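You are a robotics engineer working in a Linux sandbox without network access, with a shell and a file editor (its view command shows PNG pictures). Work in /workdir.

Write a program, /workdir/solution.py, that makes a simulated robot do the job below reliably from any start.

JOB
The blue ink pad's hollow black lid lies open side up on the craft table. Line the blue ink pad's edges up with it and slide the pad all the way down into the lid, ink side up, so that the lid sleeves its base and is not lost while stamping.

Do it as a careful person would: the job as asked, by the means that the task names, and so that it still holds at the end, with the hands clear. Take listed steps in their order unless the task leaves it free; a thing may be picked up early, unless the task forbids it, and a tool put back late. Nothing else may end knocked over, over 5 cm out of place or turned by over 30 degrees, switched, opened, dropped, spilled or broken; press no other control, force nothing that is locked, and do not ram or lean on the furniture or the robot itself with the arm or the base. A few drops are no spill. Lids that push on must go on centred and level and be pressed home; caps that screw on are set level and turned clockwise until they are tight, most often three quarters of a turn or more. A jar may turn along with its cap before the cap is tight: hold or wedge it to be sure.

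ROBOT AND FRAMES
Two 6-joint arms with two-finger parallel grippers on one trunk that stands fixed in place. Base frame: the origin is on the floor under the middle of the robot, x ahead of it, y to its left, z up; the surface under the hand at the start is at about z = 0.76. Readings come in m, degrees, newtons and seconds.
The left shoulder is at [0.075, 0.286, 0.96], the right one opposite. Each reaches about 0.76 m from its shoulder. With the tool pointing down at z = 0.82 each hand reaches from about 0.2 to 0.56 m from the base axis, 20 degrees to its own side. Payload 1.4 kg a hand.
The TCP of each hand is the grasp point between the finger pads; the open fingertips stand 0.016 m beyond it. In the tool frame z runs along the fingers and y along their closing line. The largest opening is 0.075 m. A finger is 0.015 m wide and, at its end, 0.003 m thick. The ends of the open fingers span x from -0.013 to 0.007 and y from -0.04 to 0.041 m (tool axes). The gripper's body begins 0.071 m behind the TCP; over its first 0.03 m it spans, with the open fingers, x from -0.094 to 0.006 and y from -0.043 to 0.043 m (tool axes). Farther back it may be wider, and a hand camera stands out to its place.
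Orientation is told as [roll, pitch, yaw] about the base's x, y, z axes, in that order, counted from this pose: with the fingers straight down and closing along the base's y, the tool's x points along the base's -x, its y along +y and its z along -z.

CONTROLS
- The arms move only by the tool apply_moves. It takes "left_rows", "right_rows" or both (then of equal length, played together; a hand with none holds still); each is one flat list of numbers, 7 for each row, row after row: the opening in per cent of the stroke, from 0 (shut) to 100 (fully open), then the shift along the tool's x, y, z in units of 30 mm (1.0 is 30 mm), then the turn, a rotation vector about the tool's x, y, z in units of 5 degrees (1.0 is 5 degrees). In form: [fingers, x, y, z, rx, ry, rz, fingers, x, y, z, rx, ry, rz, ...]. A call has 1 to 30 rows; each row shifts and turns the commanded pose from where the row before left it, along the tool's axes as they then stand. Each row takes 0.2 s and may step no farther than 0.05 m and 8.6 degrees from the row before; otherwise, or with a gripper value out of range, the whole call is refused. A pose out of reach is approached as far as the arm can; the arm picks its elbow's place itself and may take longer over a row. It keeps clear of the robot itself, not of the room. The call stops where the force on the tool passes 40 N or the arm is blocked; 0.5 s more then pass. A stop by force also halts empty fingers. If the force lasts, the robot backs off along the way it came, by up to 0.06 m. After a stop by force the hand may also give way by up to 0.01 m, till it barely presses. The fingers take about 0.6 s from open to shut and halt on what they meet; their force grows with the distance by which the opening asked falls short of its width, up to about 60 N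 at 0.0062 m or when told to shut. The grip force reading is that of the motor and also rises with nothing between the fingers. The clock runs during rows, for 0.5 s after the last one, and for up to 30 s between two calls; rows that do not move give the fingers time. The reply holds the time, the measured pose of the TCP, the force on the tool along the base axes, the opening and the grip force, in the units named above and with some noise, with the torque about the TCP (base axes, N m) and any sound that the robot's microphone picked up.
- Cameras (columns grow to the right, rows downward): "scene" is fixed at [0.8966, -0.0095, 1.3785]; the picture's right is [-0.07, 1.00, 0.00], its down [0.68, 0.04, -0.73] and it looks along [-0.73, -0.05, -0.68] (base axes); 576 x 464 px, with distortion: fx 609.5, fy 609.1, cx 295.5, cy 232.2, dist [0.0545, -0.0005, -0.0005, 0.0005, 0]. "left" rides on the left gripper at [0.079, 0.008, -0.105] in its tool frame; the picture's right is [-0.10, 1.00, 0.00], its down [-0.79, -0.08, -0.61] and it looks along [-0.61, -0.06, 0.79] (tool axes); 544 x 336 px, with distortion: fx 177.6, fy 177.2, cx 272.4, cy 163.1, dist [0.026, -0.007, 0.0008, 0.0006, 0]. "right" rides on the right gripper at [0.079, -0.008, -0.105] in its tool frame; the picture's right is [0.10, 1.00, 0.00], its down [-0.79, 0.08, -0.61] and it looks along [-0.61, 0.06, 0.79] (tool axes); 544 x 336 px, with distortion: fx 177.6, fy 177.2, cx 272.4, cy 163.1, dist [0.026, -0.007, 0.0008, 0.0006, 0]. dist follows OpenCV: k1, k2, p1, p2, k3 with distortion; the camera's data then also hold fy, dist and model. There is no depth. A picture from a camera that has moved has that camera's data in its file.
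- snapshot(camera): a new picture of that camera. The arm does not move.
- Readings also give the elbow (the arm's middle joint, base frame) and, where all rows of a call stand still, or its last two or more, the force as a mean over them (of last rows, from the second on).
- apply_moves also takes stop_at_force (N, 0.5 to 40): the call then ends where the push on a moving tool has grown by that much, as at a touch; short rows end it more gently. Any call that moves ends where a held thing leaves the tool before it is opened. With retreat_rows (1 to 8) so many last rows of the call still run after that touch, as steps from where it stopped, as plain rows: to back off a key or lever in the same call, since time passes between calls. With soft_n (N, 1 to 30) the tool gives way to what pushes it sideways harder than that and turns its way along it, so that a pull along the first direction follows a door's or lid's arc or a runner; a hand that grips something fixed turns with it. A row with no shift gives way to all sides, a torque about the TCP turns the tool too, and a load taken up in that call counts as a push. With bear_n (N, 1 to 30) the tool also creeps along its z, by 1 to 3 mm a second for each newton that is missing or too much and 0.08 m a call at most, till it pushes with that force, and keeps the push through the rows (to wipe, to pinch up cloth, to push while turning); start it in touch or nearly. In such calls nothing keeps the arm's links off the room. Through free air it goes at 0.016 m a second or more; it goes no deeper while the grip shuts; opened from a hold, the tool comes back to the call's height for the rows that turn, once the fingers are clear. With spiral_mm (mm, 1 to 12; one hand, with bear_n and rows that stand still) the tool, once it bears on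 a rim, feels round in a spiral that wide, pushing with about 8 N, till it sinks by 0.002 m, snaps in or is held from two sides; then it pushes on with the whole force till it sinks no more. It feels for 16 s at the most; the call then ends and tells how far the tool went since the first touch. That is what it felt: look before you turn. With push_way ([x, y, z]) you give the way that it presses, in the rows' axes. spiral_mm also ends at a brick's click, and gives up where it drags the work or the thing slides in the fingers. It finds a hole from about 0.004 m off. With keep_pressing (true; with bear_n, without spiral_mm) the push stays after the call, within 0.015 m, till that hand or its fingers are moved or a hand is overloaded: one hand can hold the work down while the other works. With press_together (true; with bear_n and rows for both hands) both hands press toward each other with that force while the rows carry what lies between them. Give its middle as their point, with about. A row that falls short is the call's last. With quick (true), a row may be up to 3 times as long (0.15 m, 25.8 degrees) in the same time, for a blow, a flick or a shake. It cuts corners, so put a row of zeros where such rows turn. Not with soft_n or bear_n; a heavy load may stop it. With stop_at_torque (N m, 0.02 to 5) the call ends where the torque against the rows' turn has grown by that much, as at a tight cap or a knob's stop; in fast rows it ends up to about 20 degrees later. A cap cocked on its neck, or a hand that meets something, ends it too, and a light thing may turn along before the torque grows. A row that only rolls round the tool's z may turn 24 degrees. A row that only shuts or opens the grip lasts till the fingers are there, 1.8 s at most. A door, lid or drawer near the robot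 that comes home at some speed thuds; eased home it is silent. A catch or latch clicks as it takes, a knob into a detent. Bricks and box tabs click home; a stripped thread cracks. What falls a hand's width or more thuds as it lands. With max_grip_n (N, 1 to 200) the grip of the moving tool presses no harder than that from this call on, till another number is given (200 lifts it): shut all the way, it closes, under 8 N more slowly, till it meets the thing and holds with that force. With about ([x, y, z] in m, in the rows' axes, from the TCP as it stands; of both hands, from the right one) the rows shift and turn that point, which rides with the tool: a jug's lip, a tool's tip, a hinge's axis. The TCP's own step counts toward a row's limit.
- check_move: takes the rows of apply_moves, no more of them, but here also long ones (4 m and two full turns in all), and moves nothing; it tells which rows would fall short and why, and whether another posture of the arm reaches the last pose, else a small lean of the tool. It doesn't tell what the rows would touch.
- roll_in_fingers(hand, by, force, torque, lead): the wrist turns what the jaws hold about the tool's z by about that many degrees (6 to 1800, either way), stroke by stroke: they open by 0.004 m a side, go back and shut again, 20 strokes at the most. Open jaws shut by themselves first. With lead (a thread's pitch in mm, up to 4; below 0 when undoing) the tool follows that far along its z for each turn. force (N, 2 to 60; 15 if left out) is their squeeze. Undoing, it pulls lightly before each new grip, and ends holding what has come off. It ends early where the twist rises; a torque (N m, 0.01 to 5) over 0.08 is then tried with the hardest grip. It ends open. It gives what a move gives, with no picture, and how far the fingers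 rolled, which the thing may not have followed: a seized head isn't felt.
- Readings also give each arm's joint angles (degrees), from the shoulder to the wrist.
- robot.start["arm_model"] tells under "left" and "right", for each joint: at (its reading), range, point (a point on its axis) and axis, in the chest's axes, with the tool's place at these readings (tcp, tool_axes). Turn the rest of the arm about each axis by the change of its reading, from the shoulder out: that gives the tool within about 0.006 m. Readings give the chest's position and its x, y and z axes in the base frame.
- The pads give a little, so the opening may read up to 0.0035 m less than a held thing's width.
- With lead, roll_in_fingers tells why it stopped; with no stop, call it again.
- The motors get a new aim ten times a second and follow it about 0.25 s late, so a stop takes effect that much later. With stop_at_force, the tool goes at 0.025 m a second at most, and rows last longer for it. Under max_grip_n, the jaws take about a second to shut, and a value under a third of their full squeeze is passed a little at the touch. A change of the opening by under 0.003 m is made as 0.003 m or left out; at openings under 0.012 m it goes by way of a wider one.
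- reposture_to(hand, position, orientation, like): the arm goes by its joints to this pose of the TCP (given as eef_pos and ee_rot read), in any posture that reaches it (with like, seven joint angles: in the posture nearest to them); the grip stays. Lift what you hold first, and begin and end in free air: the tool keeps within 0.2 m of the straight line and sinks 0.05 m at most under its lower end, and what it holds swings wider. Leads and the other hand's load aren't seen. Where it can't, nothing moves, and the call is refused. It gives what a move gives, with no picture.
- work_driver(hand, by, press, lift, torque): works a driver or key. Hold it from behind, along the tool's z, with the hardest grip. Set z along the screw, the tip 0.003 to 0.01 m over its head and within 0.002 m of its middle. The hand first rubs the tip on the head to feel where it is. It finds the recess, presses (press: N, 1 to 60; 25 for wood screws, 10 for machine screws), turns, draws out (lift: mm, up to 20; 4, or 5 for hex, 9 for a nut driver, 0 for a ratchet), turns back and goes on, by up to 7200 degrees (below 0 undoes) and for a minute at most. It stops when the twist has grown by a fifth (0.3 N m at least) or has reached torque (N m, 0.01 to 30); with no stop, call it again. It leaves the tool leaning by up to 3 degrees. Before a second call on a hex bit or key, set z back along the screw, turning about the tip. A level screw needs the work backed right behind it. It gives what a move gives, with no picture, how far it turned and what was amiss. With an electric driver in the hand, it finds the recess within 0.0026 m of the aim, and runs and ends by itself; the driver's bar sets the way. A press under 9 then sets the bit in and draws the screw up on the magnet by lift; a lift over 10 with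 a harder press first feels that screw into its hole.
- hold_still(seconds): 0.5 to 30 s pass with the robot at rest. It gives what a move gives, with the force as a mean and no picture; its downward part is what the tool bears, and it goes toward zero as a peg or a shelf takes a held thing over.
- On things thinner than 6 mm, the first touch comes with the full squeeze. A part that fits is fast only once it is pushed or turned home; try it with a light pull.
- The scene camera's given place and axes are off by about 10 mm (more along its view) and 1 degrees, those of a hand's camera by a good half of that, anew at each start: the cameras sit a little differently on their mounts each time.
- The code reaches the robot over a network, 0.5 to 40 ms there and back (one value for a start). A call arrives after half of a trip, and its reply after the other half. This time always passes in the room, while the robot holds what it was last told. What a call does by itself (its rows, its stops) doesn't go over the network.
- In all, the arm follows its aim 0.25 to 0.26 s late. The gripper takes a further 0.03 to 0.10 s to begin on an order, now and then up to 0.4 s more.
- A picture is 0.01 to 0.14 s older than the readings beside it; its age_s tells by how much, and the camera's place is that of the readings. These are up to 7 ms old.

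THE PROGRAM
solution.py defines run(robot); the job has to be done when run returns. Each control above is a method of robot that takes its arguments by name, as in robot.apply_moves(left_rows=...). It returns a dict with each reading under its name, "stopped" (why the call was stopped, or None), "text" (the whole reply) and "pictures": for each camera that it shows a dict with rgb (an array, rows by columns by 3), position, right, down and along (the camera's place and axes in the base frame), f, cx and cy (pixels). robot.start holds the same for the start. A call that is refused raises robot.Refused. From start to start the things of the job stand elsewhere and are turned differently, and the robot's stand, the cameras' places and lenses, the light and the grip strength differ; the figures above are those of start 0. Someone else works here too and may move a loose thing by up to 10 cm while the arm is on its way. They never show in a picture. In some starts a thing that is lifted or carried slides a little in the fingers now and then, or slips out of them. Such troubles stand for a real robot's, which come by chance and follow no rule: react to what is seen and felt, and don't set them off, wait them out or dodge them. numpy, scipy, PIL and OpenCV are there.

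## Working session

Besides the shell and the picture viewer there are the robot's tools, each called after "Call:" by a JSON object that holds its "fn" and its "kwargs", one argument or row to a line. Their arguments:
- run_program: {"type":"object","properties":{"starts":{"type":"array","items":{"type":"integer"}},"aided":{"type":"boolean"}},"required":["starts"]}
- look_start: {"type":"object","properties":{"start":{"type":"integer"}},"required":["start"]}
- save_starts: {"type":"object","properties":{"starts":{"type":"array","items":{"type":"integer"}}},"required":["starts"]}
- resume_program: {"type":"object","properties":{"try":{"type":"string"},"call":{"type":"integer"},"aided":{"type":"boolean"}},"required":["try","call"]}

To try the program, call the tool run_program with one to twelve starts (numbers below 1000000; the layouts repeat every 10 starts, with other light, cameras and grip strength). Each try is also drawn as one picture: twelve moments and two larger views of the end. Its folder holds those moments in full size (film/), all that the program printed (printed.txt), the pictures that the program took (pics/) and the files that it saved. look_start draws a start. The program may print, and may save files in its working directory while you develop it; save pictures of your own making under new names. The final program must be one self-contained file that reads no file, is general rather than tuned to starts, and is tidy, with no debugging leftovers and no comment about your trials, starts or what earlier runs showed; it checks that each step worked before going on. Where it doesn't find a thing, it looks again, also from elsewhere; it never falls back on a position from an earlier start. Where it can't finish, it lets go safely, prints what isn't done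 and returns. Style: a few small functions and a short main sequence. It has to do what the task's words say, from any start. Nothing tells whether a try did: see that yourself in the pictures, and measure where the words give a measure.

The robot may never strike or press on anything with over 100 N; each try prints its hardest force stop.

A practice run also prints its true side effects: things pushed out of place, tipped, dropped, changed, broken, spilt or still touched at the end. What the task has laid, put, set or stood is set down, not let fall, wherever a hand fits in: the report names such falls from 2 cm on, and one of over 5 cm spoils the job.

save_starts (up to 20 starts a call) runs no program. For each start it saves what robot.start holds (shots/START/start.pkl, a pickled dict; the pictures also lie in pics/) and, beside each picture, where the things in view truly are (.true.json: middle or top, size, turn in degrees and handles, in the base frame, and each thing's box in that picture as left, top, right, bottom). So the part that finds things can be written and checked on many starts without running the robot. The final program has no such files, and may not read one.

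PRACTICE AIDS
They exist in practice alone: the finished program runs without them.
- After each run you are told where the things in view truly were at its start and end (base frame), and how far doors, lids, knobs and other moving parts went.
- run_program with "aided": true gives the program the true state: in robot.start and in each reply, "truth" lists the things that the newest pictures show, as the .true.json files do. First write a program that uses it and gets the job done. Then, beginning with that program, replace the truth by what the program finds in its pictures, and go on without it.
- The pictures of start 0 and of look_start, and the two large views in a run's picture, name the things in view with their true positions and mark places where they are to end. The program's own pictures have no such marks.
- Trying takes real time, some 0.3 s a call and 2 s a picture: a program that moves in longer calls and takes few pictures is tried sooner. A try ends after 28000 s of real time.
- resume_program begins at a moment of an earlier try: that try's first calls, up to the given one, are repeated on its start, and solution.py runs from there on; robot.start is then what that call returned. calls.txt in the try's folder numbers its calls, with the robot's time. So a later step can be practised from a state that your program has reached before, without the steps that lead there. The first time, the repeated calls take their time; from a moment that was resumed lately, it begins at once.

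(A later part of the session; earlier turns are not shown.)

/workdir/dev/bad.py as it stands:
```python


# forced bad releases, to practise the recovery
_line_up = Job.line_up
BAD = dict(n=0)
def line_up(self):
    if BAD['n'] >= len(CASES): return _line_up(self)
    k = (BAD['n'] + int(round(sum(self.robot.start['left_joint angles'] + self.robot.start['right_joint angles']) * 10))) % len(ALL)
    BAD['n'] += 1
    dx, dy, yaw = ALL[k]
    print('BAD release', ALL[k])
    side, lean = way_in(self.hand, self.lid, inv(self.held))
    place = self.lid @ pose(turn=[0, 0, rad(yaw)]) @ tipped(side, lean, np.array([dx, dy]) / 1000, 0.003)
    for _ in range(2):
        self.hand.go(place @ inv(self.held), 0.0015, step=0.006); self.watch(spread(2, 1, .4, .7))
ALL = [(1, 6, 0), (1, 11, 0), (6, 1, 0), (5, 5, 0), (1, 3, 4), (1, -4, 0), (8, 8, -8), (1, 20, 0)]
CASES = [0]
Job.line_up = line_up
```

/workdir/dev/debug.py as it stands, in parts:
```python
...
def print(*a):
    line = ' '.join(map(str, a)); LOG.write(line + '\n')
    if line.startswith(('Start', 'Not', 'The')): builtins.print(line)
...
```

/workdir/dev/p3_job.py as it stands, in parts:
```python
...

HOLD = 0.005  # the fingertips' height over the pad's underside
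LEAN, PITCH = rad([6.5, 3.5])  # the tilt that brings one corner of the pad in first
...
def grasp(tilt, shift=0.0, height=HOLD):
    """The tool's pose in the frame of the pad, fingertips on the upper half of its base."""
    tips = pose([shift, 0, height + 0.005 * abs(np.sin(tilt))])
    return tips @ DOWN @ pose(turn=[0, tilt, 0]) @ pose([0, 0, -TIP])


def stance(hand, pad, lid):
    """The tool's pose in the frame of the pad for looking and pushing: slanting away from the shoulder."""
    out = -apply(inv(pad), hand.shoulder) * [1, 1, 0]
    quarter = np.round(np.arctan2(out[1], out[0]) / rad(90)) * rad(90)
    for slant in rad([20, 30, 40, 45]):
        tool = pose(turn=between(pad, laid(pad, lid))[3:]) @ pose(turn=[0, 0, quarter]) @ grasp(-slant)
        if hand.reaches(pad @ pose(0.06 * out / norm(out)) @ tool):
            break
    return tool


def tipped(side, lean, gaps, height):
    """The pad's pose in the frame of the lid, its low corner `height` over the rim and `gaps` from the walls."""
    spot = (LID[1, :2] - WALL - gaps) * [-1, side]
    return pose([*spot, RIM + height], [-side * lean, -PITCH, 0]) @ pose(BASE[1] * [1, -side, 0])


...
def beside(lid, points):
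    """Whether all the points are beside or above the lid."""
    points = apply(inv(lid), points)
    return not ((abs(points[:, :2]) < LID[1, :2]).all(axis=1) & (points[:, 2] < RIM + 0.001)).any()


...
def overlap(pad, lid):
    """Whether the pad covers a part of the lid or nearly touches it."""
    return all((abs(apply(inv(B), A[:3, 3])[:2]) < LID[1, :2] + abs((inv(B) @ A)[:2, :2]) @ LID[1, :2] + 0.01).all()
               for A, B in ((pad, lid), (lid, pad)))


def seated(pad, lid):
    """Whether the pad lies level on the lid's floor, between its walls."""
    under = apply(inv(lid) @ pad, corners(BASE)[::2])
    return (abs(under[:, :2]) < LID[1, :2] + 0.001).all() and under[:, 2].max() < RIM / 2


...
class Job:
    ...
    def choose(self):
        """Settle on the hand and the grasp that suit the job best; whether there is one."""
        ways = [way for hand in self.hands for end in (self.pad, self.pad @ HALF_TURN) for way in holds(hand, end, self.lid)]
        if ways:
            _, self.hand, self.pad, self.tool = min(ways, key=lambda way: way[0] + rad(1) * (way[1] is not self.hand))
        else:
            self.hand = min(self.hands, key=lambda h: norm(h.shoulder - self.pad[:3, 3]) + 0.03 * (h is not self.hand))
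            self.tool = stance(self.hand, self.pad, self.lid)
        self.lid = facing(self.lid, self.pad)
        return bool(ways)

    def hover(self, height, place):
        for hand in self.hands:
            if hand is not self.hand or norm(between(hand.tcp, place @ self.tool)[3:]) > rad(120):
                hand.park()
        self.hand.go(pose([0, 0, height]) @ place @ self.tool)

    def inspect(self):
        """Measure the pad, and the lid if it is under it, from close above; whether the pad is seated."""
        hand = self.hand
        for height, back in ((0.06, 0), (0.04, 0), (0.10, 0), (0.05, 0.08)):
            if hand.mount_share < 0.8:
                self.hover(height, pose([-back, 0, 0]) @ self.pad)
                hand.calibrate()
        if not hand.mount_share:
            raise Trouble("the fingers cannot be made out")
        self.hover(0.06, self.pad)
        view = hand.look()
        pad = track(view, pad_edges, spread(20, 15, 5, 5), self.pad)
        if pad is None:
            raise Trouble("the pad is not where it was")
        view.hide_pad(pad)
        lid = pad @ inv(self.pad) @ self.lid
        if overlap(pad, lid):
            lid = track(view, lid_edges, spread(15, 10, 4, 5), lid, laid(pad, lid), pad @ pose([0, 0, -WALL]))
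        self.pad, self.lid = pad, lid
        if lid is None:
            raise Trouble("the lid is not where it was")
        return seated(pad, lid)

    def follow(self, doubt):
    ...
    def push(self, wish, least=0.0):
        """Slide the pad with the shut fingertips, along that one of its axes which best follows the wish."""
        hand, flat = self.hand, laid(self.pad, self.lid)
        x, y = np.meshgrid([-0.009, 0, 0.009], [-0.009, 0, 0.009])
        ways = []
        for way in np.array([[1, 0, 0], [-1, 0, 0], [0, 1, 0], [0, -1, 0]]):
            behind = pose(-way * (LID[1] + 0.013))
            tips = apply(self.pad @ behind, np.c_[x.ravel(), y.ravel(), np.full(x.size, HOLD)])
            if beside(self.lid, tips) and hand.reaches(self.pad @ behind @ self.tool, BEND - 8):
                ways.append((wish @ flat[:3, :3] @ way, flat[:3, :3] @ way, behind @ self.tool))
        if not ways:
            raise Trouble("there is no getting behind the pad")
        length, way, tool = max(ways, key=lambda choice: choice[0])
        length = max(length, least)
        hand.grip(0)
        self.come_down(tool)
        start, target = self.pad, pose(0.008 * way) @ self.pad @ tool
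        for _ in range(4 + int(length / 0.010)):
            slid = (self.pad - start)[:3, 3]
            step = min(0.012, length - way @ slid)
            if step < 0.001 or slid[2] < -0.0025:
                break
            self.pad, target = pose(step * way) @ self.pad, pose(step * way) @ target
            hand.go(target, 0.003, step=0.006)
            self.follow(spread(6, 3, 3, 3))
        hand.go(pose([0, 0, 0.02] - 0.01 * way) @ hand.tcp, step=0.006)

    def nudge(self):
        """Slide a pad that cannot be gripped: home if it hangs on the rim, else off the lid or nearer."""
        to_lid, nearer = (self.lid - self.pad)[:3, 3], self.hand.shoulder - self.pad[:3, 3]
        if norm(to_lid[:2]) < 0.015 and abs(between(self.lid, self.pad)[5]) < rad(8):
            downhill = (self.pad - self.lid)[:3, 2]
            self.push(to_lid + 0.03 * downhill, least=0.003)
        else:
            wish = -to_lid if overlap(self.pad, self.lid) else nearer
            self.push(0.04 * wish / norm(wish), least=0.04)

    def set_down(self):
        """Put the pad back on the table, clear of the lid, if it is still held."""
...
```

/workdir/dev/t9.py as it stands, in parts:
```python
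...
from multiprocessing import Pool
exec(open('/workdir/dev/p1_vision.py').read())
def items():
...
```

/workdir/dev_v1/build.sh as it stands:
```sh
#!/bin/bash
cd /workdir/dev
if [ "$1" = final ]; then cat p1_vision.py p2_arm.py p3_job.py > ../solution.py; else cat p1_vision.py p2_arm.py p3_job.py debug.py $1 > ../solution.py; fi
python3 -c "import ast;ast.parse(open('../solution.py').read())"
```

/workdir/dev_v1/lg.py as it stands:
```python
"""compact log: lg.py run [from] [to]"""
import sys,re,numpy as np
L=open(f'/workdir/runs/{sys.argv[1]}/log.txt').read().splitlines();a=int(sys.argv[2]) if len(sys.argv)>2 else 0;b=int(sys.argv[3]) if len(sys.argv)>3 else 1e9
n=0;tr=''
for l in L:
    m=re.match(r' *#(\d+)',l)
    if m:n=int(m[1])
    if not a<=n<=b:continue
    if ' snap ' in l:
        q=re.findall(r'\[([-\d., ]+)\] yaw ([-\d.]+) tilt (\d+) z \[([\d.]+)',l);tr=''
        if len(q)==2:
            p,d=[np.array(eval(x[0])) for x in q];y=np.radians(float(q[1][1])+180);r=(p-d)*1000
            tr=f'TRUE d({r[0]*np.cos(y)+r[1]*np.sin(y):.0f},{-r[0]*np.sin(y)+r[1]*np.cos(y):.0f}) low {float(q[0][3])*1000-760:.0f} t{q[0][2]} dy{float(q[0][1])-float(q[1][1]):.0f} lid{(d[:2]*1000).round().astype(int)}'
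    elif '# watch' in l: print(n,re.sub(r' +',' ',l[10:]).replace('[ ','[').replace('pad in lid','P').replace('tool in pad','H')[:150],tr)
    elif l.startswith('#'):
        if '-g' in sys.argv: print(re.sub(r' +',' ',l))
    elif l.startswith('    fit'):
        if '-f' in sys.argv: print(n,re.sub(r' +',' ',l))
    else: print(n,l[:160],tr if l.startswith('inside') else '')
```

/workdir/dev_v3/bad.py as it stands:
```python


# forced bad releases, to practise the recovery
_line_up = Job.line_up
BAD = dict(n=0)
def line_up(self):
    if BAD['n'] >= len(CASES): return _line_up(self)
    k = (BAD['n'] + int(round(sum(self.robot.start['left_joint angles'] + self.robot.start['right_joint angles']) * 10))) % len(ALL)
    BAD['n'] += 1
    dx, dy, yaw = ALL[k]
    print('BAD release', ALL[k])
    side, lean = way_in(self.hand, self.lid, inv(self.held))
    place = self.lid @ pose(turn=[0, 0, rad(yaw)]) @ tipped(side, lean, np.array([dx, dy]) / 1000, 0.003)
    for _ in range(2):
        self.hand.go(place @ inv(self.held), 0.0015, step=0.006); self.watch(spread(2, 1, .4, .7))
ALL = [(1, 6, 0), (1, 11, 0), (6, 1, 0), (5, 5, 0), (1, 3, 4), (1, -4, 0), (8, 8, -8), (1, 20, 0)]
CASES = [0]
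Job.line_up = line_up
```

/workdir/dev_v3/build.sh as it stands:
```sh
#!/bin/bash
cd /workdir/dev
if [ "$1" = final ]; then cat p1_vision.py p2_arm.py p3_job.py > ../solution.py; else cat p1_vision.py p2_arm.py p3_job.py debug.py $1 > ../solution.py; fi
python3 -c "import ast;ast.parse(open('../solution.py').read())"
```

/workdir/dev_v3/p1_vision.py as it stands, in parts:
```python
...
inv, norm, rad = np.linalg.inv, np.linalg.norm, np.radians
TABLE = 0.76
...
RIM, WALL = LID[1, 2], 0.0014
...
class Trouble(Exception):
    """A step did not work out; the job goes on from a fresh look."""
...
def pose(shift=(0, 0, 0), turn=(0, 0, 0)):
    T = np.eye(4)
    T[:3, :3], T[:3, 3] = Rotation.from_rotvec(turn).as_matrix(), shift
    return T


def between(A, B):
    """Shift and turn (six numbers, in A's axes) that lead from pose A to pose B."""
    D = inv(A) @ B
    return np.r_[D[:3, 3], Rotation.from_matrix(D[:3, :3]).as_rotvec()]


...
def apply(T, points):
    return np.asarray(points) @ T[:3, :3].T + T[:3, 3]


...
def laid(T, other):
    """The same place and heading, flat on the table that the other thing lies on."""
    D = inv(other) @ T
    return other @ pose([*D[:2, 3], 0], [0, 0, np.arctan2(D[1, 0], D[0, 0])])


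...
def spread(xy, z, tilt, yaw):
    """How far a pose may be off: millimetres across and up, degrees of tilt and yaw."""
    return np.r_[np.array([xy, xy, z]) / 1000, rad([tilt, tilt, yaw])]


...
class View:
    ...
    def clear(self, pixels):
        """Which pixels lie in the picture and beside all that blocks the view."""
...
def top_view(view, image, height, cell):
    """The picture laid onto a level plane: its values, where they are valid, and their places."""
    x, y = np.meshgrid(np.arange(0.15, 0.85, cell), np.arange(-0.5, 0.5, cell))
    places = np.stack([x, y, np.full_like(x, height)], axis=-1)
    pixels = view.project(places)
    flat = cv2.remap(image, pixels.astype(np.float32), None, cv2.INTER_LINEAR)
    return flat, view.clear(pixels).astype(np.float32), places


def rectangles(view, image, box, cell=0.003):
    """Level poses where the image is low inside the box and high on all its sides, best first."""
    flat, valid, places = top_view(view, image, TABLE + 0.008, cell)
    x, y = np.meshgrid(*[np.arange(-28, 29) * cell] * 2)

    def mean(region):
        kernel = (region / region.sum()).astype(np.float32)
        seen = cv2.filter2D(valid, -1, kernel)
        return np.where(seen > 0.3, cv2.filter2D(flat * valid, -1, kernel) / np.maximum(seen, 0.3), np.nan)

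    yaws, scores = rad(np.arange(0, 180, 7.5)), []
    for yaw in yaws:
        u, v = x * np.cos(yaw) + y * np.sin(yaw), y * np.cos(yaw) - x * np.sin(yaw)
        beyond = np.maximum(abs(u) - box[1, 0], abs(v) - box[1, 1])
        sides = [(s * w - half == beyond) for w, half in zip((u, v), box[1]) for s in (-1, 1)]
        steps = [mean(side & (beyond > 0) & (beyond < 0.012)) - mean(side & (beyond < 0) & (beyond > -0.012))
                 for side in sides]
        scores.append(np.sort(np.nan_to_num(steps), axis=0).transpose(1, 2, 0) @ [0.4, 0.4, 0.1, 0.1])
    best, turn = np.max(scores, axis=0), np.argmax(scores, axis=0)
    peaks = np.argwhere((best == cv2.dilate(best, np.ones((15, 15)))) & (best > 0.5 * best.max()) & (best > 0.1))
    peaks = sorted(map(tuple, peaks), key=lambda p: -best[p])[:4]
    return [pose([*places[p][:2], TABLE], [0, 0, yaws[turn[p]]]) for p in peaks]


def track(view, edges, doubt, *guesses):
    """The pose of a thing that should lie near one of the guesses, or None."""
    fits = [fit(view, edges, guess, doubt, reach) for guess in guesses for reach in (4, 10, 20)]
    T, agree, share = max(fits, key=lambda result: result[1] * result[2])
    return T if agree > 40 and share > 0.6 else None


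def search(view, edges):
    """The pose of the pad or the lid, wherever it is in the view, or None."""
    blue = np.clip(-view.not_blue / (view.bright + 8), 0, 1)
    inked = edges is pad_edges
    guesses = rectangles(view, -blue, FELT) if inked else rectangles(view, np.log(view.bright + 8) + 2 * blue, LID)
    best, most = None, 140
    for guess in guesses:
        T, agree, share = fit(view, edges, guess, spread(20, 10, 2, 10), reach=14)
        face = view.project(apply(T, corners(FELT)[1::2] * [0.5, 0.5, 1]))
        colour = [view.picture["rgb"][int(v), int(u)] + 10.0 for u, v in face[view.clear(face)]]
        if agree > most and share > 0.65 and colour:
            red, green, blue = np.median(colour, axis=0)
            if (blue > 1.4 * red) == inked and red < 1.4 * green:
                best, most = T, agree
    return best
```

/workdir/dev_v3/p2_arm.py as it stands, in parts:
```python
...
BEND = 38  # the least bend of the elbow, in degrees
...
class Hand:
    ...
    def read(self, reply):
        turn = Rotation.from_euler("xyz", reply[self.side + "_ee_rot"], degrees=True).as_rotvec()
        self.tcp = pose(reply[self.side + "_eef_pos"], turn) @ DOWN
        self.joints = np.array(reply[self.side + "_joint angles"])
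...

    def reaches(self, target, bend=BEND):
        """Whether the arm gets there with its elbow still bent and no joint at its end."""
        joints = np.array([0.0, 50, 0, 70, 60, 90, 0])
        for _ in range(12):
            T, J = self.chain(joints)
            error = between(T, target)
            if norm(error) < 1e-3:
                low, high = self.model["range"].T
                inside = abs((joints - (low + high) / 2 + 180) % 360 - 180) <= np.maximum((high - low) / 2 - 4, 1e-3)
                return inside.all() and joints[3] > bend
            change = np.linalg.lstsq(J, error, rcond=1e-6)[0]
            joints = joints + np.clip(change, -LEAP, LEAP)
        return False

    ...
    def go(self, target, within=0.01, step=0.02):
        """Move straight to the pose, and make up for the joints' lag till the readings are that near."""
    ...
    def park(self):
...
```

```bash
cd /workdir/dev; python3 - <<'E' | sed 's/np.float64//g; s/np.//g'
import pickle
R=pickle.load(open('t9.pkl','rb'))
for r in R:
    if r[2]=='pad_edges' and r[4] is not True and not(r[0] in('016_start49','/016_start1') and r[1]>130): print(r[0],r[1],'pad',r[4],[c[:4] for c in r[5]])
print()
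for r in R:
    if r[2]=='lid_edges' and not r[3] and r[4] is not True and not(r[0] in('016_start49','/016_start1') and r[1]>58): print(r[0],r[1],'lid',r[4],[(c[0],c[1],int(c[2]),int(c[3])) for c in r[5]])
E
```

```text
014_start23 91 pad None [(10, (0.06), False, True_)]
/015_start1 76 pad None [(97, (0.75), True, True_), (74, (0.67), False, True_)]
/015_start1 173 pad None [(8, (0.05), False, True_)]
/015_start4 114 pad None [(132, (0.99), True, True_)]
/016_start1 59 pad False [(144, (0.67), False, True_), (146, (0.68), False, True_)]
/016_start1 84 pad False [(128, (0.6), False, True_), (144, (0.67), False, True_), (105, (0.49), False, True_)]
/016_start1 110 pad False [(141, (0.66), False, True_), (145, (0.68), False, True_)]
016_start28 102 pad None [(106, (1.0), True, True_)]
016_start39 112 pad None [(135, (0.99), True, True_)]
016_start49 122 pad False [(148, (0.69), False, True_), (148, (0.69), False, True_)]
016_start59 103 pad None [(130, (1.0), True, True_)]

013_start26 68 lid None [(80, (0.7), 0, 1), (62, (0.41), 0, 1), (156, (0.61), 0, 1), (52, (0.6), 0, 1)]
013_start26 74 lid None [(123, (0.48), 0, 1), (125, (0.49), 0, 1), (124, (0.48), 0, 1), (105, (0.41), 0, 1)]
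013_start26 77 lid None [(124, (0.59), 0, 1), (130, (0.51), 0, 1), (128, (0.5), 0, 1), (42, (0.2), 0, 1)]
013_start26 80 lid None [(122, (0.48), 0, 1), (124, (0.48), 0, 1), (123, (0.48), 0, 1), (99, (0.39), 0, 1)]
013_start26 83 lid None [(84, (0.33), 0, 1), (120, (0.47), 0, 1), (83, (0.32), 0, 1), (18, (0.07), 0, 1)]
013_start26 86 lid None [(96, (0.95), 0, 1), (77, (0.71), 0, 1), (103, (0.77), 0, 1), (100, (0.74), 0, 1)]
013_start26 89 lid None [(50, (0.25), 0, 1), (96, (0.83), 0, 1), (128, (0.5), 0, 1), (128, (0.5), 0, 1)]
013_start26 36 lid None [(134, (0.98), 1, 1), (109, (0.63), 0, 1)]
013_start29 28 lid None [(28, (0.15), 0, 1), (117, (0.62), 0, 1), (36, (0.34), 0, 0), (122, (0.48), 0, 1)]
013_start29 68 lid None [(133, (0.97), 1, 1)]
014_start20 58 lid None [(39, (0.19), 0, 1), (122, (0.59), 0, 1), (82, (0.33), 0, 1), (111, (0.43), 0, 1)]
014_start20 70 lid None [(93, (0.77), 0, 1), (83, (0.62), 0, 1), (67, (0.69), 0, 1), (69, (0.79), 0, 0)]
014_start20 44 lid None [(138, (1.0), 1, 1), (35, (0.29), 0, 1), (42, (0.56), 0, 1), (42, (0.56), 0, 1)]
014_start20 97 lid None [(138, (0.99), 1, 1)]
014_start21 43 lid None [(87, (0.63), 0, 1), (32, (0.8), 0, 0)]
014_start22 25 lid None [(134, (0.97), 1, 1), (116, (0.61), 0, 1), (124, (0.62), 0, 1), (59, (0.32), 0, 1)]
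014_start23 91 lid None [(88, (0.62), 0, 1), (141, (0.55), 0, 1), (137, (0.54), 0, 1)]
014_start26 31 lid None [(135, (0.97), 1, 1), (115, (0.64), 0, 1), (115, (0.58), 0, 1)]
/015_start1 76 lid None [(60, (0.23), 0, 1), (21, (0.21), 0, 1), (66, (0.28), 0, 1), (94, (0.38), 0, 1)]
/015_start1 173 lid None [(126, (0.67), 0, 1), (126, (0.49), 0, 1), (97, (0.51), 0, 1)]
015_start12 37 lid None [(136, (0.96), 1, 1), (129, (0.65), 0, 1)]
/015_start4 114 lid None [(154, (0.63), 0, 1), (43, (0.28), 0, 1)]
/015_start4 56 lid None [(132, (0.97), 1, 1), (98, (0.54), 0, 1)]
/015_start6 25 lid None [(139, (0.98), 1, 1)]
/015_start7 96 lid None [(140, (0.99), 1, 1), (70, (0.39), 0, 1)]
/015_start9 18 lid None [(19, (0.09), 0, 1), (111, (0.62), 0, 1), (103, (0.48), 0, 1), (45, (0.7), 0, 0)]
016_start25 44 lid None [(113, (0.61), 1, 1)]
016_start28 102 lid None [(128, (0.7), 1, 1)]
016_start28 132 lid None [(17, (0.09), 0, 1), (96, (0.54), 0, 1)]
016_start28 173 lid None [(101, (0.8), 1, 1)]
016_start39 112 lid False [(143, (0.77), 0, 1), (73, (0.56), 0, 1), (76, (0.37), 0, 1), (128, (0.5), 0, 1)]
016_start39 41 lid None [(109, (0.61), 1, 1), (96, (0.54), 0, 1), (97, (0.54), 0, 1), (76, (0.31), 0, 1)]
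/016_start4 59 lid None [(132, (0.98), 1, 1), (118, (0.72), 0, 1)]
016_start49 9 lid None [(79, (0.34), 0, 1), (55, (0.25), 0, 1), (91, (0.37), 0, 1), (64, (1.0), 0, 0)]
016_start49 22 lid None [(119, (0.66), 0, 1), (141, (0.58), 0, 1), (79, (0.4), 0, 1), (118, (0.51), 0, 1)]
016_start49 50 lid None [(108, (1.0), 1, 1)]
016_start59 103 lid False [(75, (0.38), 0, 1), (160, (0.62), 0, 1), (220, (0.86), 0, 1)]
/016_start9 16 lid None [(73, (0.32), 0, 1), (42, (0.19), 0, 1), (112, (0.63), 0, 1), (68, (0.29), 0, 1)]
```

```bash
cd /workdir; python3 dev/ov.py 016_start59 103 2 full; cp v.png m0.png; python3 dev/ov.py 014_start23 91 2 full; cp v.png m1.png; python3 dev/ov.py 015_start1 76,173 2 full; python3 -c "
import cv2,numpy as np
a,b,c=[cv2.imread(f'/workdir/{n}.png') for n in('m0','m1','v')];cv2.imwrite('/workdir/v.png',cv2.resize(np.vstack([np.hstack([a,b]),c]),None,fx=.7,fy=.7,interpolation=cv2.INTER_AREA))"; grep "#103 snap" runs/016_start59/log.txt; python3 dev/lg.py 016_start59 95 111 | cut -c1-170
```

```text
  #103 snap left ink pad: [0.624, 0.16, 0.768] yaw -104.0 tilt 0 z [0.761, 0.775] ink pad lid: [0.623, 0.16, 0.765] yaw -104.0 tilt 0 z [0.76, 0.77]
99 pushed 
99 grip 100 0.0747 0.0 
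106 choose False left [622.6 167.6 748.2] [ 1.3 -1.1 76.7] [638.8 154.9 766.8] [-1.9 -1.5 74.2] [ -0.6  11.2 -20. ] [ 34.5 -32.1  84.9] 
108 inside True [ 0.3 -1.5  1.4] [-0.8 -0.2  0.1] t 123.4 TRUE d(0,-1) low 1 t0 dy0 lid[623 160]
111 The pad is seated in its lid. 
```

View /workdir/v.png

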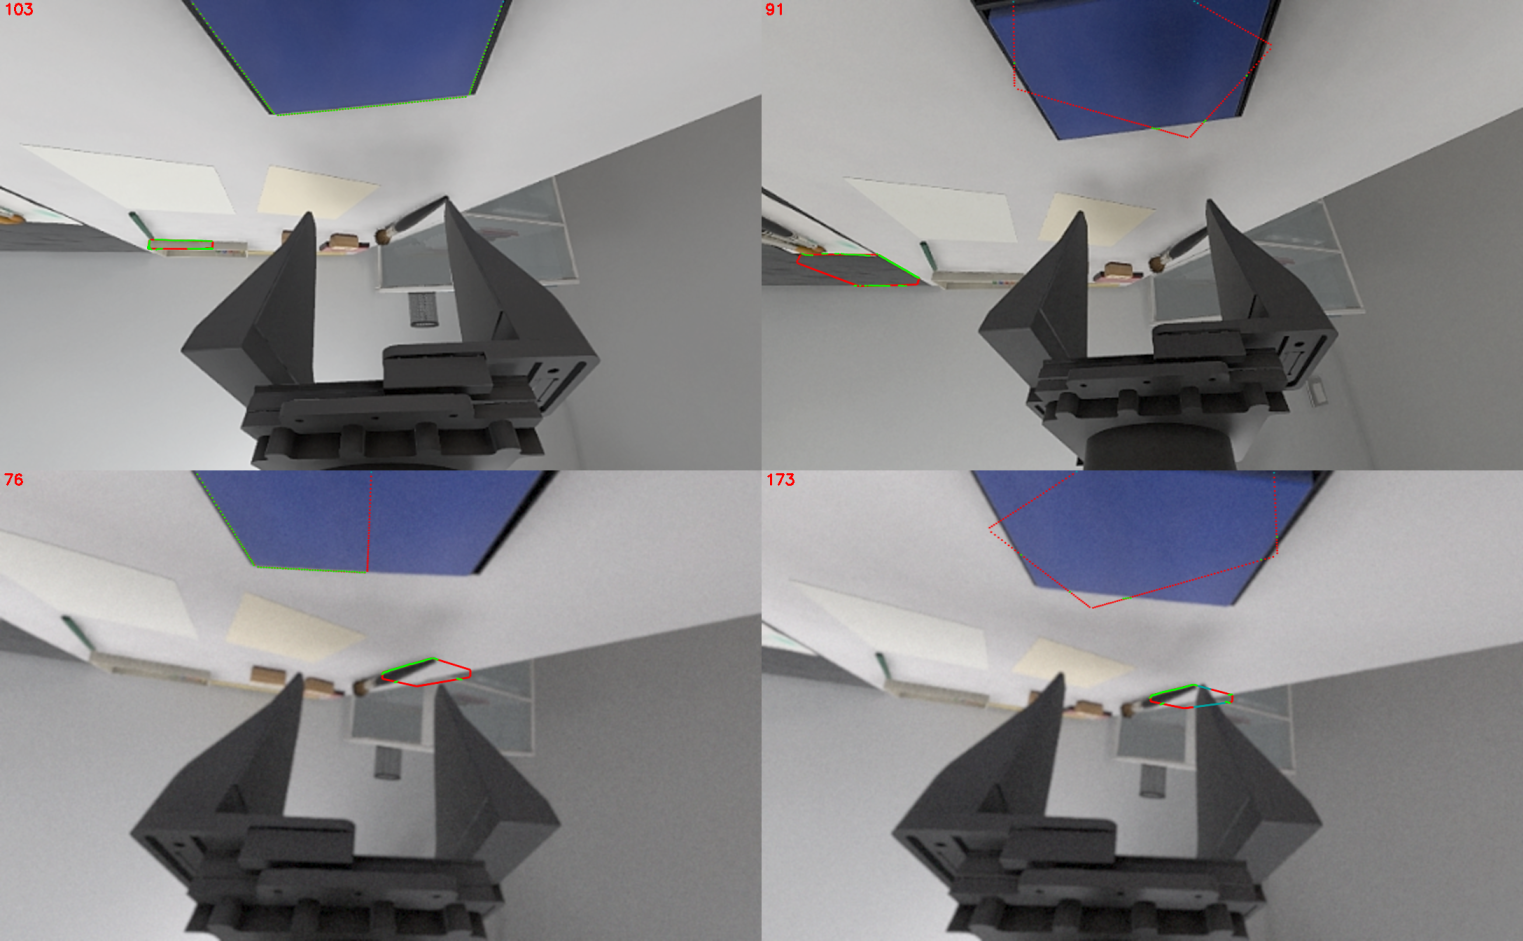

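```bash
cd /workdir; python3 - <<'E'
def sub(s,a,b):
    assert s.count(a)==1,a
    return s.replace(a,b)
p='/workdir/dev/p1_vision.py';s=open(p).read()
s=sub(s,"""    return flat, view.clear(pixels).astype(np.float32), places""",
"""    steep = view.eye[2] - height > 0.35 * norm(places - view.eye, axis=-1)
    return flat, (view.clear(pixels) & steep).astype(np.float32), places""")
s=sub(s,"top_view(view, image, TABLE + 0.008, cell)","top_view(view, image, TABLE + box[:, 2].mean() + 0.003, cell)")
s=sub(s,"best, most = None, 140","best, most = None, 90")
s=sub(s,"if agree > most and share > 0.65 and colour:","if agree * share ** 3 > most and colour:")
s=sub(s,"best, most = T, agree\n","best, most = T, agree * share ** 3\n")
open(p,'w').write(s)
p='/workdir/dev/p3_job.py';s=open(p).read()
old=s[s.index("def stance("):s.index("def tipped(")]
s=s.replace(old,'''def stances(hand, pad, lid):
    """The tool's poses in the frame of the pad for looking and pushing, slanting ever more from the shoulder."""
    out = -apply(inv(pad), hand.shoulder)
    quarter = np.round(np.arctan2(out[1], out[0]) / rad(90)) * rad(90)
    level = pose(turn=between(pad, laid(pad, lid))[3:]) @ pose(turn=[0, 0, quarter])
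    return [level @ grasp(-slant) for slant in rad([15, 25, 35, 45])]


''')
s=sub(s,"""            self.tool = stance(self.hand, self.pad, self.lid)
""","""            for self.tool in stances(self.hand, self.pad, self.lid):
                if self.hand.reaches(self.pad @ self.tool @ pose([0, 0, -LOOK])):
                    break
""")
s=sub(s,"""    def hover(self, height, place):
        for hand in self.hands:
            if hand is not self.hand or norm(between(hand.tcp, place @ self.tool)[3:]) > rad(120):
                hand.park()
        self.hand.go(pose([0, 0, height]) @ place @ self.tool)
""","""    def hover(self, distance=LOOK, aside=0.0):
        place = self.pad @ pose([-aside, 0, 0]) @ self.tool @ pose([0, 0, -distance])
        for hand in self.hands:
            if hand is not self.hand or norm(between(hand.tcp, place)[3:]) > rad(120):
                hand.park()
        self.hand.go(place)
""")
s=sub(s,"""        for height, back in ((0.06, 0), (0.04, 0), (0.10, 0), (0.05, 0.08)):
            if hand.mount_share < 0.8:
                self.hover(height, pose([-back, 0, 0]) @ self.pad)
""","""        for distance, back in ((LOOK, 0), (0.045, 0), (0.10, 0), (LOOK, 0.08)):
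            if hand.mount_share < 0.8:
                self.hover(distance, back)
""")
s=sub(s,"def hover(self, distance=LOOK, aside=0.0):\n        place = self.pad @ pose([-aside, 0, 0]) @ self.tool","def hover(self, distance=LOOK, back=0.0):\n        place = pose([-back, 0, 0]) @ self.pad @ self.tool")
s=sub(s,"        self.hover(0.06, self.pad)\n","        self.hover()\n")
s=sub(s,"""        lid = pad @ inv(self.pad) @ self.lid
        if overlap(pad, lid):
            lid = track(view, lid_edges, spread(15, 10, 4, 5), lid, laid(pad, lid), pad @ pose([0, 0, -WALL]))
        self.pad, self.lid = pad, lid
        if lid is None:
            raise Trouble("the lid is not where it was")
        return seated(pad, lid)
""","""        self.pad, self.lid = pad, pad @ inv(self.pad) @ self.lid
        guesses = self.lid, laid(pad, self.lid), pad @ pose([0, 0, -WALL])
        lid = track(view, lid_edges, spread(15, 10, 4, 5), *guesses) if overlap(pad, self.lid) else None
        if lid is None:
            return False
        self.lid = lid
        return seated(pad, lid)
""")
s=sub(s,"""            if beside(self.lid, tips) and hand.reaches(self.pad @ behind @ self.tool, BEND - 8):
                ways.append((wish @ flat[:3, :3] @ way, flat[:3, :3] @ way, behind @ self.tool))
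""","""            ways += [(wish @ flat[:3, :3] @ way, flat[:3, :3] @ way, behind @ tool)
                     for tool in stances(hand, self.pad, self.lid)
                     if beside(self.lid, tips) and hand.reaches(self.pad @ behind @ tool)]
""")
s=sub(s,"""            self.push(0.04 * wish / norm(wish), least=0.04)
""","""            self.push(0.04 * wish / norm(wish), least=0.04)
        self.hover()
""")
s=sub(s,"HOLD = 0.005  #","LOOK = 0.06  # how far the hand stands back to look\nHOLD = 0.005  #")
open(p,'w').write(s)
p='/workdir/dev/p2_arm.py';s=open(p).read()
s=sub(s,"def reaches(self, target, bend=BEND):","def reaches(self, target):")
s=sub(s,"joints[3] > bend","joints[3] > BEND")
open(p,'w').write(s)
E
cd dev; time python3 t9.py | sed 's/np.float64//g'
```

```text
277
[(('lid_edges', False, 'None'), 88), (('lid_edges', False, 'True'), 36), (('lid_edges', True, 'None'), 11), (('lid_edges', True, 'True'), 32), (('pad_edges', False, 'None'), 7), (('pad_edges', False, 'True'), 71), (('pad_edges', True, 'True'), 32)]
pad_edges scene
  right, worst [(168, 202, (0.94)), (189, 207, (0.97)), (205, 211, (0.99)), (213, 213, (1.0)), (214, 214, (1.0))]
  wrong, best []
pad_edges hand
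  right, worst [(11, 99, (0.48)), (106, 106, (1.0)), (119, 143, (0.94)), (126, 126, (1.0)), (128, 132, (0.99)), (129, 155, (0.94)), (130, 130, (1.0)), (131, 135, (0.99)), (153, 197, (0.92)), (154, 159, (0.99)), (156, 156, (1.0)), (156, 161, (0.99)), (159, 159, (1.0)), (172, 188, (0.97))]
  wrong, best [(51, 149, (0.7), '/016_start1', 187), (48, 147, (0.69), '/016_start1', 161), (46, 146, (0.68), '/016_start1', 59), (43, 144, (0.67), '/016_start1', 59), (43, 143, (0.67), '/016_start1', 161), (43, 143, (0.67), '/016_start1', 135), (43, 143, (0.67), '/016_start1', 110), (41, 142, (0.66), '/016_start1', 110), (41, 141, (0.66), '/016_start1', 84), (36, 138, (0.64), '/016_start1', 135)]
lid_edges scene
  right, worst [(1, 55, (0.21)), (147, 223, (0.87)), (168, 231, (0.9)), (207, 242, (0.95)), (244, 244, (1.0)), (251, 251, (1.0)), (256, 256, (1.0))]
  wrong, best [(40, 90, (0.76), '/016_start1', 164), (38, 89, (0.75), '/016_start1', 139), (37, 88, (0.75), '/016_start1', 61), (35, 87, (0.74), '/016_start1', 191), (35, 87, (0.74), '/016_start1', 113), (35, 87, (0.74), '/016_start1', 88), (14, 124, (0.48), '016_start49', 174), (14, 123, (0.48), '016_start49', 199), (14, 123, (0.48), '016_start49', 149), (14, 123, (0.48), '016_start49', 124)]
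lid_edges hand
  right, worst [(0, 23, (0.21)), (0, 27, (0.26)), (2, 41, (0.35)), (2, 58, (0.31)), (25, 109, (0.61)), (26, 113, (0.61)), (44, 128, (0.7)), (52, 101, (0.8)), (62, 173, (0.71)), (100, 168, (0.84)), (107, 168, (0.86)), (108, 108, (1.0)), (112, 159, (0.89)), (115, 163, (0.89))]
  wrong, best [(82, 96, (0.95), '013_start26', 86), (82, 93, (0.96), '/016_start1', 59), (55, 96, (0.83), '013_start26', 89), (47, 103, (0.77), '013_start26', 86), (45, 121, (0.72), '016_start49', 59), (42, 93, (0.77), '014_start20', 70), (41, 100, (0.74), '013_start26', 86), (37, 119, (0.68), '/016_start1', 97), (37, 118, (0.68), '/016_start1', 148), (36, 120, (0.67), '/016_start1', 122)]
real	3m10.206s
user	6m14.021s
sys	0m0.773s
```

```bash
cd /workdir; python3 - <<'E'
p='/workdir/dev/bad.py';s=open(p).read()
s=s.replace("    dx, dy, yaw = ALL[k]\n    print('BAD release', ALL[k])","""    dx, dy, yaw = ALL[k]
    if RANDOM:
        g = np.random.default_rng(int(round(sum(self.robot.start['left_joint angles'] + self.robot.start['right_joint angles']) * 10)))
        dx, dy, yaw = (g.uniform(-1, 1, 3) * [35, 40, 10] * g.choice([0.15, 0.4, 1])).round() + [1, 1, 0]
    print('BAD release', dx, dy, yaw)""").replace("CASES = [0]","CASES = [0]\nRANDOM = False")
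open(p,'w').write(s)
open('/workdir/dev/badr.py','w').write(s.replace("RANDOM = False","RANDOM = True"))
E
dev/build.sh bad.py; cat dev/sumry.py
```

```text
import sys,glob,re
for d in sorted(glob.glob(f'/workdir/runs/{sys.argv[1]}_*')):
    L=open(d+'/log.txt').read().splitlines()
    print('==',d.split('/')[-1])
    last=[l for l in L if 'snap' in l]
    for l in L:
        if not(l.startswith('#') or l.startswith('  #') or l.startswith('    fit')): print('   ',l[:170])
    if last:print('   ',last[-1][:190])
```

Call:
{"fn": "run_program", "kwargs": {
  "starts": [49,1,69,79,31,38],
  "aided": true
}}

```text
start 49: the program ran to its end; ended at 262 s after 259 calls; force stops 0; side effects: none; picture: runs/017_start49/film.png
truly, at the start (base frame, m): ink pad middle [0.516, 0.064, 0.767], turned -135.0 degrees; ink pad lid middle [0.636, 0.156, 0.765], turned -105.0 degrees; bottom-edge tape strip middle [0.466, -0.353, 0.764], turned -121.0 degrees; fine paint brush middle [0.598, -0.211, 0.763], turned -41.0 degrees; mixing flap middle [0.28, -0.452, 0.771], turned to 180.0 degrees (shut 0.0, open 180.0); thin paint brush middle [0.606, -0.231, 0.764], turned -38.0 degrees
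truly, at the end (base frame, m): ink pad middle [0.625, 0.162, 0.768], turned -109.0 degrees; ink pad lid middle [0.624, 0.161, 0.765], turned -109.0 degrees; mixing flap middle [0.28, -0.452, 0.771], turned to 180.0 degrees (shut 0.0, open 180.0); dark violet paint pan middle [0.329, -0.476, 0.766], turned -146.0 degrees; crimson paint pan middle [0.346, -0.464, 0.766], turned -146.0 degrees; orange pan of yellow paint middle [0.313, -0.486, 0.766], turned -146.0 degrees; pink paint pan middle [0.295, -0.499, 0.766], turned -146.0 degrees; dark indigo paint pan middle [0.281, -0.508, 0.766], turned -146.0 degrees; watercolour tin middle [0.317, -0.505, 0.766], turned -146.0 degrees; brown paint pan middle [0.267, -0.517, 0.766], turned -146.0 degrees; ochre paint pan middle [0.348, -0.505, 0.766], turned -146.0 degrees; teal paint pan middle [0.365, -0.494, 0.766], turned -146.0 degrees; blue paint pan middle [0.334, -0.515, 0.766], turned -146.0 degrees; olive pan of lemon paint middle [0.319, -0.525, 0.766], turned -146.0 degrees; red paint pan middle [0.305, -0.534, 0.766], turned -146.0 degrees; dark green paint pan middle [0.288, -0.545, 0.766], turned -146.0 degrees
truly, parts that move: mixing flap turns from 0 (shut) to 180 (open) degrees: 180 at the start, 180 to 180 on the way, 180 at the end
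Starting over: the pad is not where it was.
Starting over: the pad is not where it was.
The pad is seated in its lid.

start 1: the program ran to its end; ended at 504 s after 512 calls; force stops 0; side effects: none; picture: runs/017_start1/film.png
truly, at the start (base frame, m): ink pad middle [0.445, -0.148, 0.767], turned -135.0 degrees; ink pad lid middle [0.566, -0.057, 0.765], turned -105.0 degrees; fine paint brush middle [0.527, -0.423, 0.763], turned -41.0 degrees; thin paint brush middle [0.535, -0.443, 0.764], turned -38.0 degrees; medium paint brush middle [0.555, -0.436, 0.765], turned -45.0 degrees; thick paint brush middle [0.529, -0.463, 0.766], turned -30.0 degrees; practice card middle [0.636, -0.297, 0.76], turned -131.0 degrees; narrow brush towel middle [0.558, -0.448, 0.76], its own corners [[0.503, -0.34, 0.76], [0.448, -0.397, 0.76], [0.613, -0.556, 0.762], [0.668, -0.498, 0.761]], 100% lying open; bottom-edge tape strip middle [0.396, -0.565, 0.764], turned -121.0 degrees; left-edge tape strip middle [0.484, -0.556, 0.764], turned 149.0 degrees
truly, at the end (base frame, m): ink pad middle [0.628, -0.003, 0.767], turned -107.0 degrees; ink pad lid middle [0.542, -0.045, 0.765], turned -105.0 degrees; medium paint brush middle [0.555, -0.436, 0.765], turned -45.0 degrees; fine paint brush middle [0.527, -0.423, 0.763], turned -41.0 degrees; thin paint brush middle [0.535, -0.443, 0.764], turned -38.0 degrees; narrow brush towel middle [0.558, -0.448, 0.76], its own corners [[0.503, -0.34, 0.76], [0.448, -0.397, 0.76], [0.613, -0.556, 0.762], [0.668, -0.498, 0.761]], 100% lying open; thick paint brush middle [0.529, -0.463, 0.766], turned -30.0 degrees; practice card middle [0.636, -0.297, 0.76], turned -131.0 degrees; sketching pencil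 middle [0.714, -0.46, 0.763], turned -53.0 degrees; left-edge tape strip middle [0.484, -0.556, 0.764], turned 149.0 degrees; watercolour card middle [0.455, -0.602, 0.764], turned -121.0 degrees; small craft mat middle [0.456, -0.603, 0.762], turned -121.0 degrees; large craft mat middle [0.446, -0.605, 0.761], turned -133.0 degrees; top-edge tape strip middle [0.514, -0.638, 0.764], turned -121.0 degrees; flat greeting card middle [0.721, -0.184, 0.76], turned -138.0 degrees; thanks stamp middle [0.849, -0.297, 0.773], turned -127.0 degrees
Starting over: the right hand did not get to its place.
Starting over: the right hand did not get to its place.
Starting over: the right arm was stopped: stopped in row 1 (right hand): the arm was blocked; the commanded pose is now the measured one.
Starting over: the right hand did not get to its place.
Starting over: the right arm was stopped: stopped in row 4 (right hand): the arm was blocked; the commanded pose is now the measured one.
Starting over: the right arm was stopped: stopped in row 3 (right hand): the arm was blocked; the commanded pose is now the measured one.
Starting over: the right hand did not get to its place.
Starting over: the right hand did not get to its place.
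Starting over: the right hand did not get to its place.
Starting over: the right arm was stopped: stopped in row 3 (right hand): the arm was blocked; the commanded pose is now the measured one.
Starting over: the right hand did not get to its place.
Starting over: the right hand did not get to its place.
Starting over: the right arm was stopped: stopped in row 3 (right hand): the arm was blocked; the commanded pose is now the measured one.
Starting over: the right arm was stopped: stopped in row 4 (right hand): the arm was blocked; the commanded pose is now the measured one.
Starting over: the right arm was stopped: stopped in row 5 (right hand): the arm was blocked; the commanded pose is now the measured one.
Starting over: the right hand did not get to its place.
Starting over: the right arm was stopped: stopped in row 5 (right hand): the arm was blocked; the commanded pose is now the measured one.
Starting over: the right hand did not get to its place.
Not done: the pad is not seated in its lid.

start 69: the program ran to its end; ended at 112 s after 119 calls; force stops 0; side effects: none; picture: runs/017_start69/film.png
truly, at the start (base frame, m): ink pad middle [0.516, 0.064, 0.767], turned -135.0 degrees; ink pad lid middle [0.636, 0.156, 0.765], turned -105.0 degrees; bottom-edge tape strip middle [0.466, -0.353, 0.764], turned -121.0 degrees; fine paint brush middle [0.598, -0.211, 0.763], turned -41.0 degrees; thin paint brush middle [0.606, -0.231, 0.764], turned -38.0 degrees; thick paint brush middle [0.6, -0.251, 0.766], turned -30.0 degrees; mixing flap middle [0.281, -0.452, 0.771], turned to 180.0 degrees (shut 0.0, open 180.0); medium paint brush middle [0.626, -0.224, 0.765], turned -45.0 degrees
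truly, at the end (base frame, m): ink pad middle [0.624, 0.158, 0.768], turned -103.0 degrees; ink pad lid middle [0.625, 0.159, 0.765], turned -103.0 degrees; mixing flap middle [0.281, -0.452, 0.771], turned to 180.0 degrees (shut 0.0, open 180.0); dark violet paint pan middle [0.329, -0.476, 0.766], turned -146.0 degrees; crimson paint pan middle [0.346, -0.464, 0.766], turned -146.0 degrees; orange pan of yellow paint middle [0.313, -0.486, 0.766], turned -146.0 degrees; pink paint pan middle [0.295, -0.499, 0.766], turned -146.0 degrees; dark indigo paint pan middle [0.281, -0.508, 0.766], turned -146.0 degrees; watercolour tin middle [0.317, -0.505, 0.766], turned -146.0 degrees; brown paint pan middle [0.268, -0.517, 0.766], turned -146.0 degrees; ochre paint pan middle [0.349, -0.505, 0.766], turned -146.0 degrees; teal paint pan middle [0.365, -0.494, 0.766], turned -146.0 degrees; blue paint pan middle [0.334, -0.515, 0.766], turned -146.0 degrees; olive pan of lemon paint middle [0.319, -0.525, 0.766], turned -146.0 degrees; red paint pan middle [0.305, -0.534, 0.766], turned -146.0 degrees; dark green paint pan middle [0.289, -0.545, 0.766], turned -146.0 degrees
truly, parts that move: mixing flap turns from 0 (shut) to 180 (open) degrees: 180 at the start, 180 to 180 on the way, 180 at the end
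The pad is seated in its lid.

start 79: the program ran to its end; ended at 168 s after 164 calls; force stops 0; side effects: none; picture: runs/017_start79/film.png
truly, at the start (base frame, m): ink pad middle [0.516, 0.064, 0.767], turned -135.0 degrees; ink pad lid middle [0.636, 0.156, 0.765], turned -105.0 degrees; fine paint brush middle [0.598, -0.211, 0.763], turned -41.0 degrees; bottom-edge tape strip middle [0.466, -0.353, 0.764], turned -121.0 degrees; thin paint brush middle [0.606, -0.231, 0.764], turned -38.0 degrees; thick paint brush middle [0.6, -0.251, 0.766], turned -30.0 degrees; medium paint brush middle [0.626, -0.224, 0.765], turned -45.0 degrees
truly, at the end (base frame, m): ink pad middle [0.635, 0.157, 0.768], turned -104.0 degrees; ink pad lid middle [0.635, 0.157, 0.765], turned -104.0 degrees; mixing flap middle [0.281, -0.452, 0.771], turned to 180.0 degrees (shut 0.0, open 180.0); dark violet paint pan middle [0.329, -0.476, 0.766], turned -146.0 degrees; crimson paint pan middle [0.346, -0.464, 0.766], turned -146.0 degrees; orange pan of yellow paint middle [0.313, -0.486, 0.766], turned -146.0 degrees; pink paint pan middle [0.295, -0.499, 0.766], turned -146.0 degrees; dark indigo paint pan middle [0.281, -0.508, 0.766], turned -146.0 degrees; watercolour tin middle [0.317, -0.505, 0.766], turned -146.0 degrees; brown paint pan middle [0.268, -0.517, 0.766], turned -146.0 degrees; ochre paint pan middle [0.349, -0.505, 0.766], turned -146.0 degrees; teal paint pan middle [0.365, -0.494, 0.766], turned -146.0 degrees; blue paint pan middle [0.334, -0.515, 0.766], turned -146.0 degrees; olive pan of lemon paint middle [0.319, -0.525, 0.766], turned -146.0 degrees; red paint pan middle [0.305, -0.534, 0.766], turned -146.0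 degrees; dark green paint pan middle [0.289, -0.545, 0.766], turned -146.0 degrees
truly, parts that move: mixing flap turns from 0 (shut) to 180 (open) degrees: 180 at the start, 180 to 180 on the way, 180 at the end; watercolour tin lid turns from 0 (shut) to 180 (open) degrees: 180 at the start, 180 to 180 on the way, 180 at the end
Starting over: the fingers cannot be made out.
The pad is seated in its lid.

start 31: the program ran to its end; ended at 99 s after 104 calls; force stops 0; side effects: none; picture: runs/017_start31/film.png
truly, at the start (base frame, m): ink pad middle [0.445, -0.148, 0.767], turned -135.0 degrees; ink pad lid middle [0.566, -0.057, 0.765], turned -105.0 degrees; fine paint brush middle [0.527, -0.423, 0.763], turned -41.0 degrees; thin paint brush middle [0.535, -0.443, 0.764], turned -38.0 degrees; medium paint brush middle [0.555, -0.436, 0.765], turned -45.0 degrees; practice card middle [0.636, -0.297, 0.76], turned -131.0 degrees; thick paint brush middle [0.529, -0.463, 0.766], turned -30.0 degrees; narrow brush towel middle [0.558, -0.448, 0.76], its own corners [[0.503, -0.34, 0.76], [0.448, -0.397, 0.76], [0.613, -0.556, 0.762], [0.668, -0.498, 0.761]], 100% lying open; bottom-edge tape strip middle [0.396, -0.565, 0.764], turned -121.0 degrees; left-edge tape strip middle [0.484, -0.556, 0.764], turned 149.0 degrees; flat greeting card middle [0.721, -0.184, 0.76], turned -138.0 degrees; white wax crayon middle [0.453, -0.588, 0.768], turned 48.0 degrees
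truly, at the end (base frame, m): ink pad middle [0.56, -0.059, 0.768], turned -105.0 degrees; ink pad lid middle [0.561, -0.058, 0.765], turned -105.0 degrees; bottom-edge tape strip middle [0.396, -0.565, 0.764], turned -121.0 degrees; fine paint brush middle [0.527, -0.423, 0.763], turned -41.0 degrees; white wax crayon middle [0.453, -0.588, 0.768], turned 48.0 degrees; left-edge tape strip middle [0.484, -0.556, 0.764], turned 149.0 degrees; thin paint brush middle [0.535, -0.443, 0.764], turned -38.0 degrees; thick paint brush middle [0.529, -0.463, 0.766], turned -30.0 degrees; large craft mat middle [0.446, -0.605, 0.761], turned -133.0 degrees; watercolour card middle [0.455, -0.602, 0.764], turned -121.0 degrees; mixing flap middle [0.21, -0.664, 0.771], turned to 180.0 degrees (shut 0.0, open 180.0); small craft mat middle [0.456, -0.603, 0.762], turned -121.0 degrees; medium paint brush middle [0.555, -0.436, 0.765], turned -45.0 degrees; crimson paint pan middle [0.276, -0.676, 0.766], turned -146.0 degrees; narrow brush towel middle [0.558, -0.448, 0.76], its own corners [[0.503, -0.34, 0.76], [0.448, -0.397, 0.76], [0.613, -0.556, 0.762], [0.668, -0.498, 0.761]], 100% lying open; dark violet paint pan middle [0.258, -0.688, 0.766], turned -146.0 degrees
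truly, parts that move: mixing flap turns from 0 (shut) to 180 (open) degrees: 180 at the start, 180 to 180 on the way, 180 at the end
Starting over: the pad is not where it was.
The pad is seated in its lid.

start 38: the program ran to its end; ended at 116 s after 122 calls; force stops 0; side effects: none; picture: runs/017_start38/film.png
truly, at the start (base frame, m): ink pad middle [0.446, -0.148, 0.767], turned -135.0 degrees; ink pad lid middle [0.566, -0.056, 0.765], turned -105.0 degrees; fine paint brush middle [0.527, -0.423, 0.763], turned -41.0 degrees; thin paint brush middle [0.535, -0.443, 0.764], turned -38.0 degrees; medium paint brush middle [0.555, -0.436, 0.765], turned -45.0 degrees; thick paint brush middle [0.529, -0.463, 0.766], turned -30.0 degrees; narrow brush towel middle [0.558, -0.448, 0.76], its own corners [[0.504, -0.34, 0.76], [0.448, -0.397, 0.76], [0.613, -0.556, 0.762], [0.668, -0.498, 0.761]], 100% lying open; bottom-edge tape strip middle [0.396, -0.565, 0.764], turned -121.0 degrees; practice card middle [0.636, -0.297, 0.76], turned -131.0 degrees; left-edge tape strip middle [0.485, -0.556, 0.764], turned 149.0 degrees; white wax crayon middle [0.453, -0.588, 0.768], turned 48.0 degrees; watercolour card middle [0.455, -0.602, 0.764], turned -121.0 degrees; large craft mat middle [0.446, -0.605, 0.761], turned -133.0 degrees; small craft mat middle [0.456, -0.603, 0.762], turned -121.0 degrees
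truly, at the end (base frame, m): ink pad middle [0.545, -0.093, 0.768], turned -106.0 degrees; ink pad lid middle [0.546, -0.093, 0.765], turned -106.0 degrees; bottom-edge tape strip middle [0.396, -0.565, 0.764], turned -121.0 degrees; fine paint brush middle [0.527, -0.423, 0.763], turned -41.0 degrees; white wax crayon middle [0.453, -0.588, 0.768], turned 48.0 degrees; left-edge tape strip middle [0.485, -0.556, 0.764], turned 149.0 degrees; thin paint brush middle [0.535, -0.443, 0.764], turned -38.0 degrees; thick paint brush middle [0.529, -0.463, 0.766], turned -30.0 degrees; large craft mat middle [0.446, -0.605, 0.761], turned -133.0 degrees; mixing flap middle [0.21, -0.664, 0.771], turned to 180.0 degrees (shut 0.0, open 180.0); watercolour card middle [0.455, -0.602, 0.764], turned -121.0 degrees; small craft mat middle [0.456, -0.603, 0.762], turned -121.0 degrees; crimson paint pan middle [0.276, -0.676, 0.766], turned -146.0 degrees; medium paint brush middle [0.555, -0.436, 0.765], turned -45.0 degrees; narrow brush towel middle [0.558, -0.448, 0.76], its own corners [[0.504, -0.34, 0.76], [0.448, -0.397, 0.76], [0.613, -0.556, 0.762], [0.668, -0.498, 0.761]], 100% lying open; dark violet paint pan middle [0.258, -0.688, 0.766], turned -146.0 degrees
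truly, parts that move: mixing flap turns from 0 (shut) to 180 (open) degrees: 180 at the start, 180 to 180 on the way, 180 at the end
The pad is seated in its lid.
```

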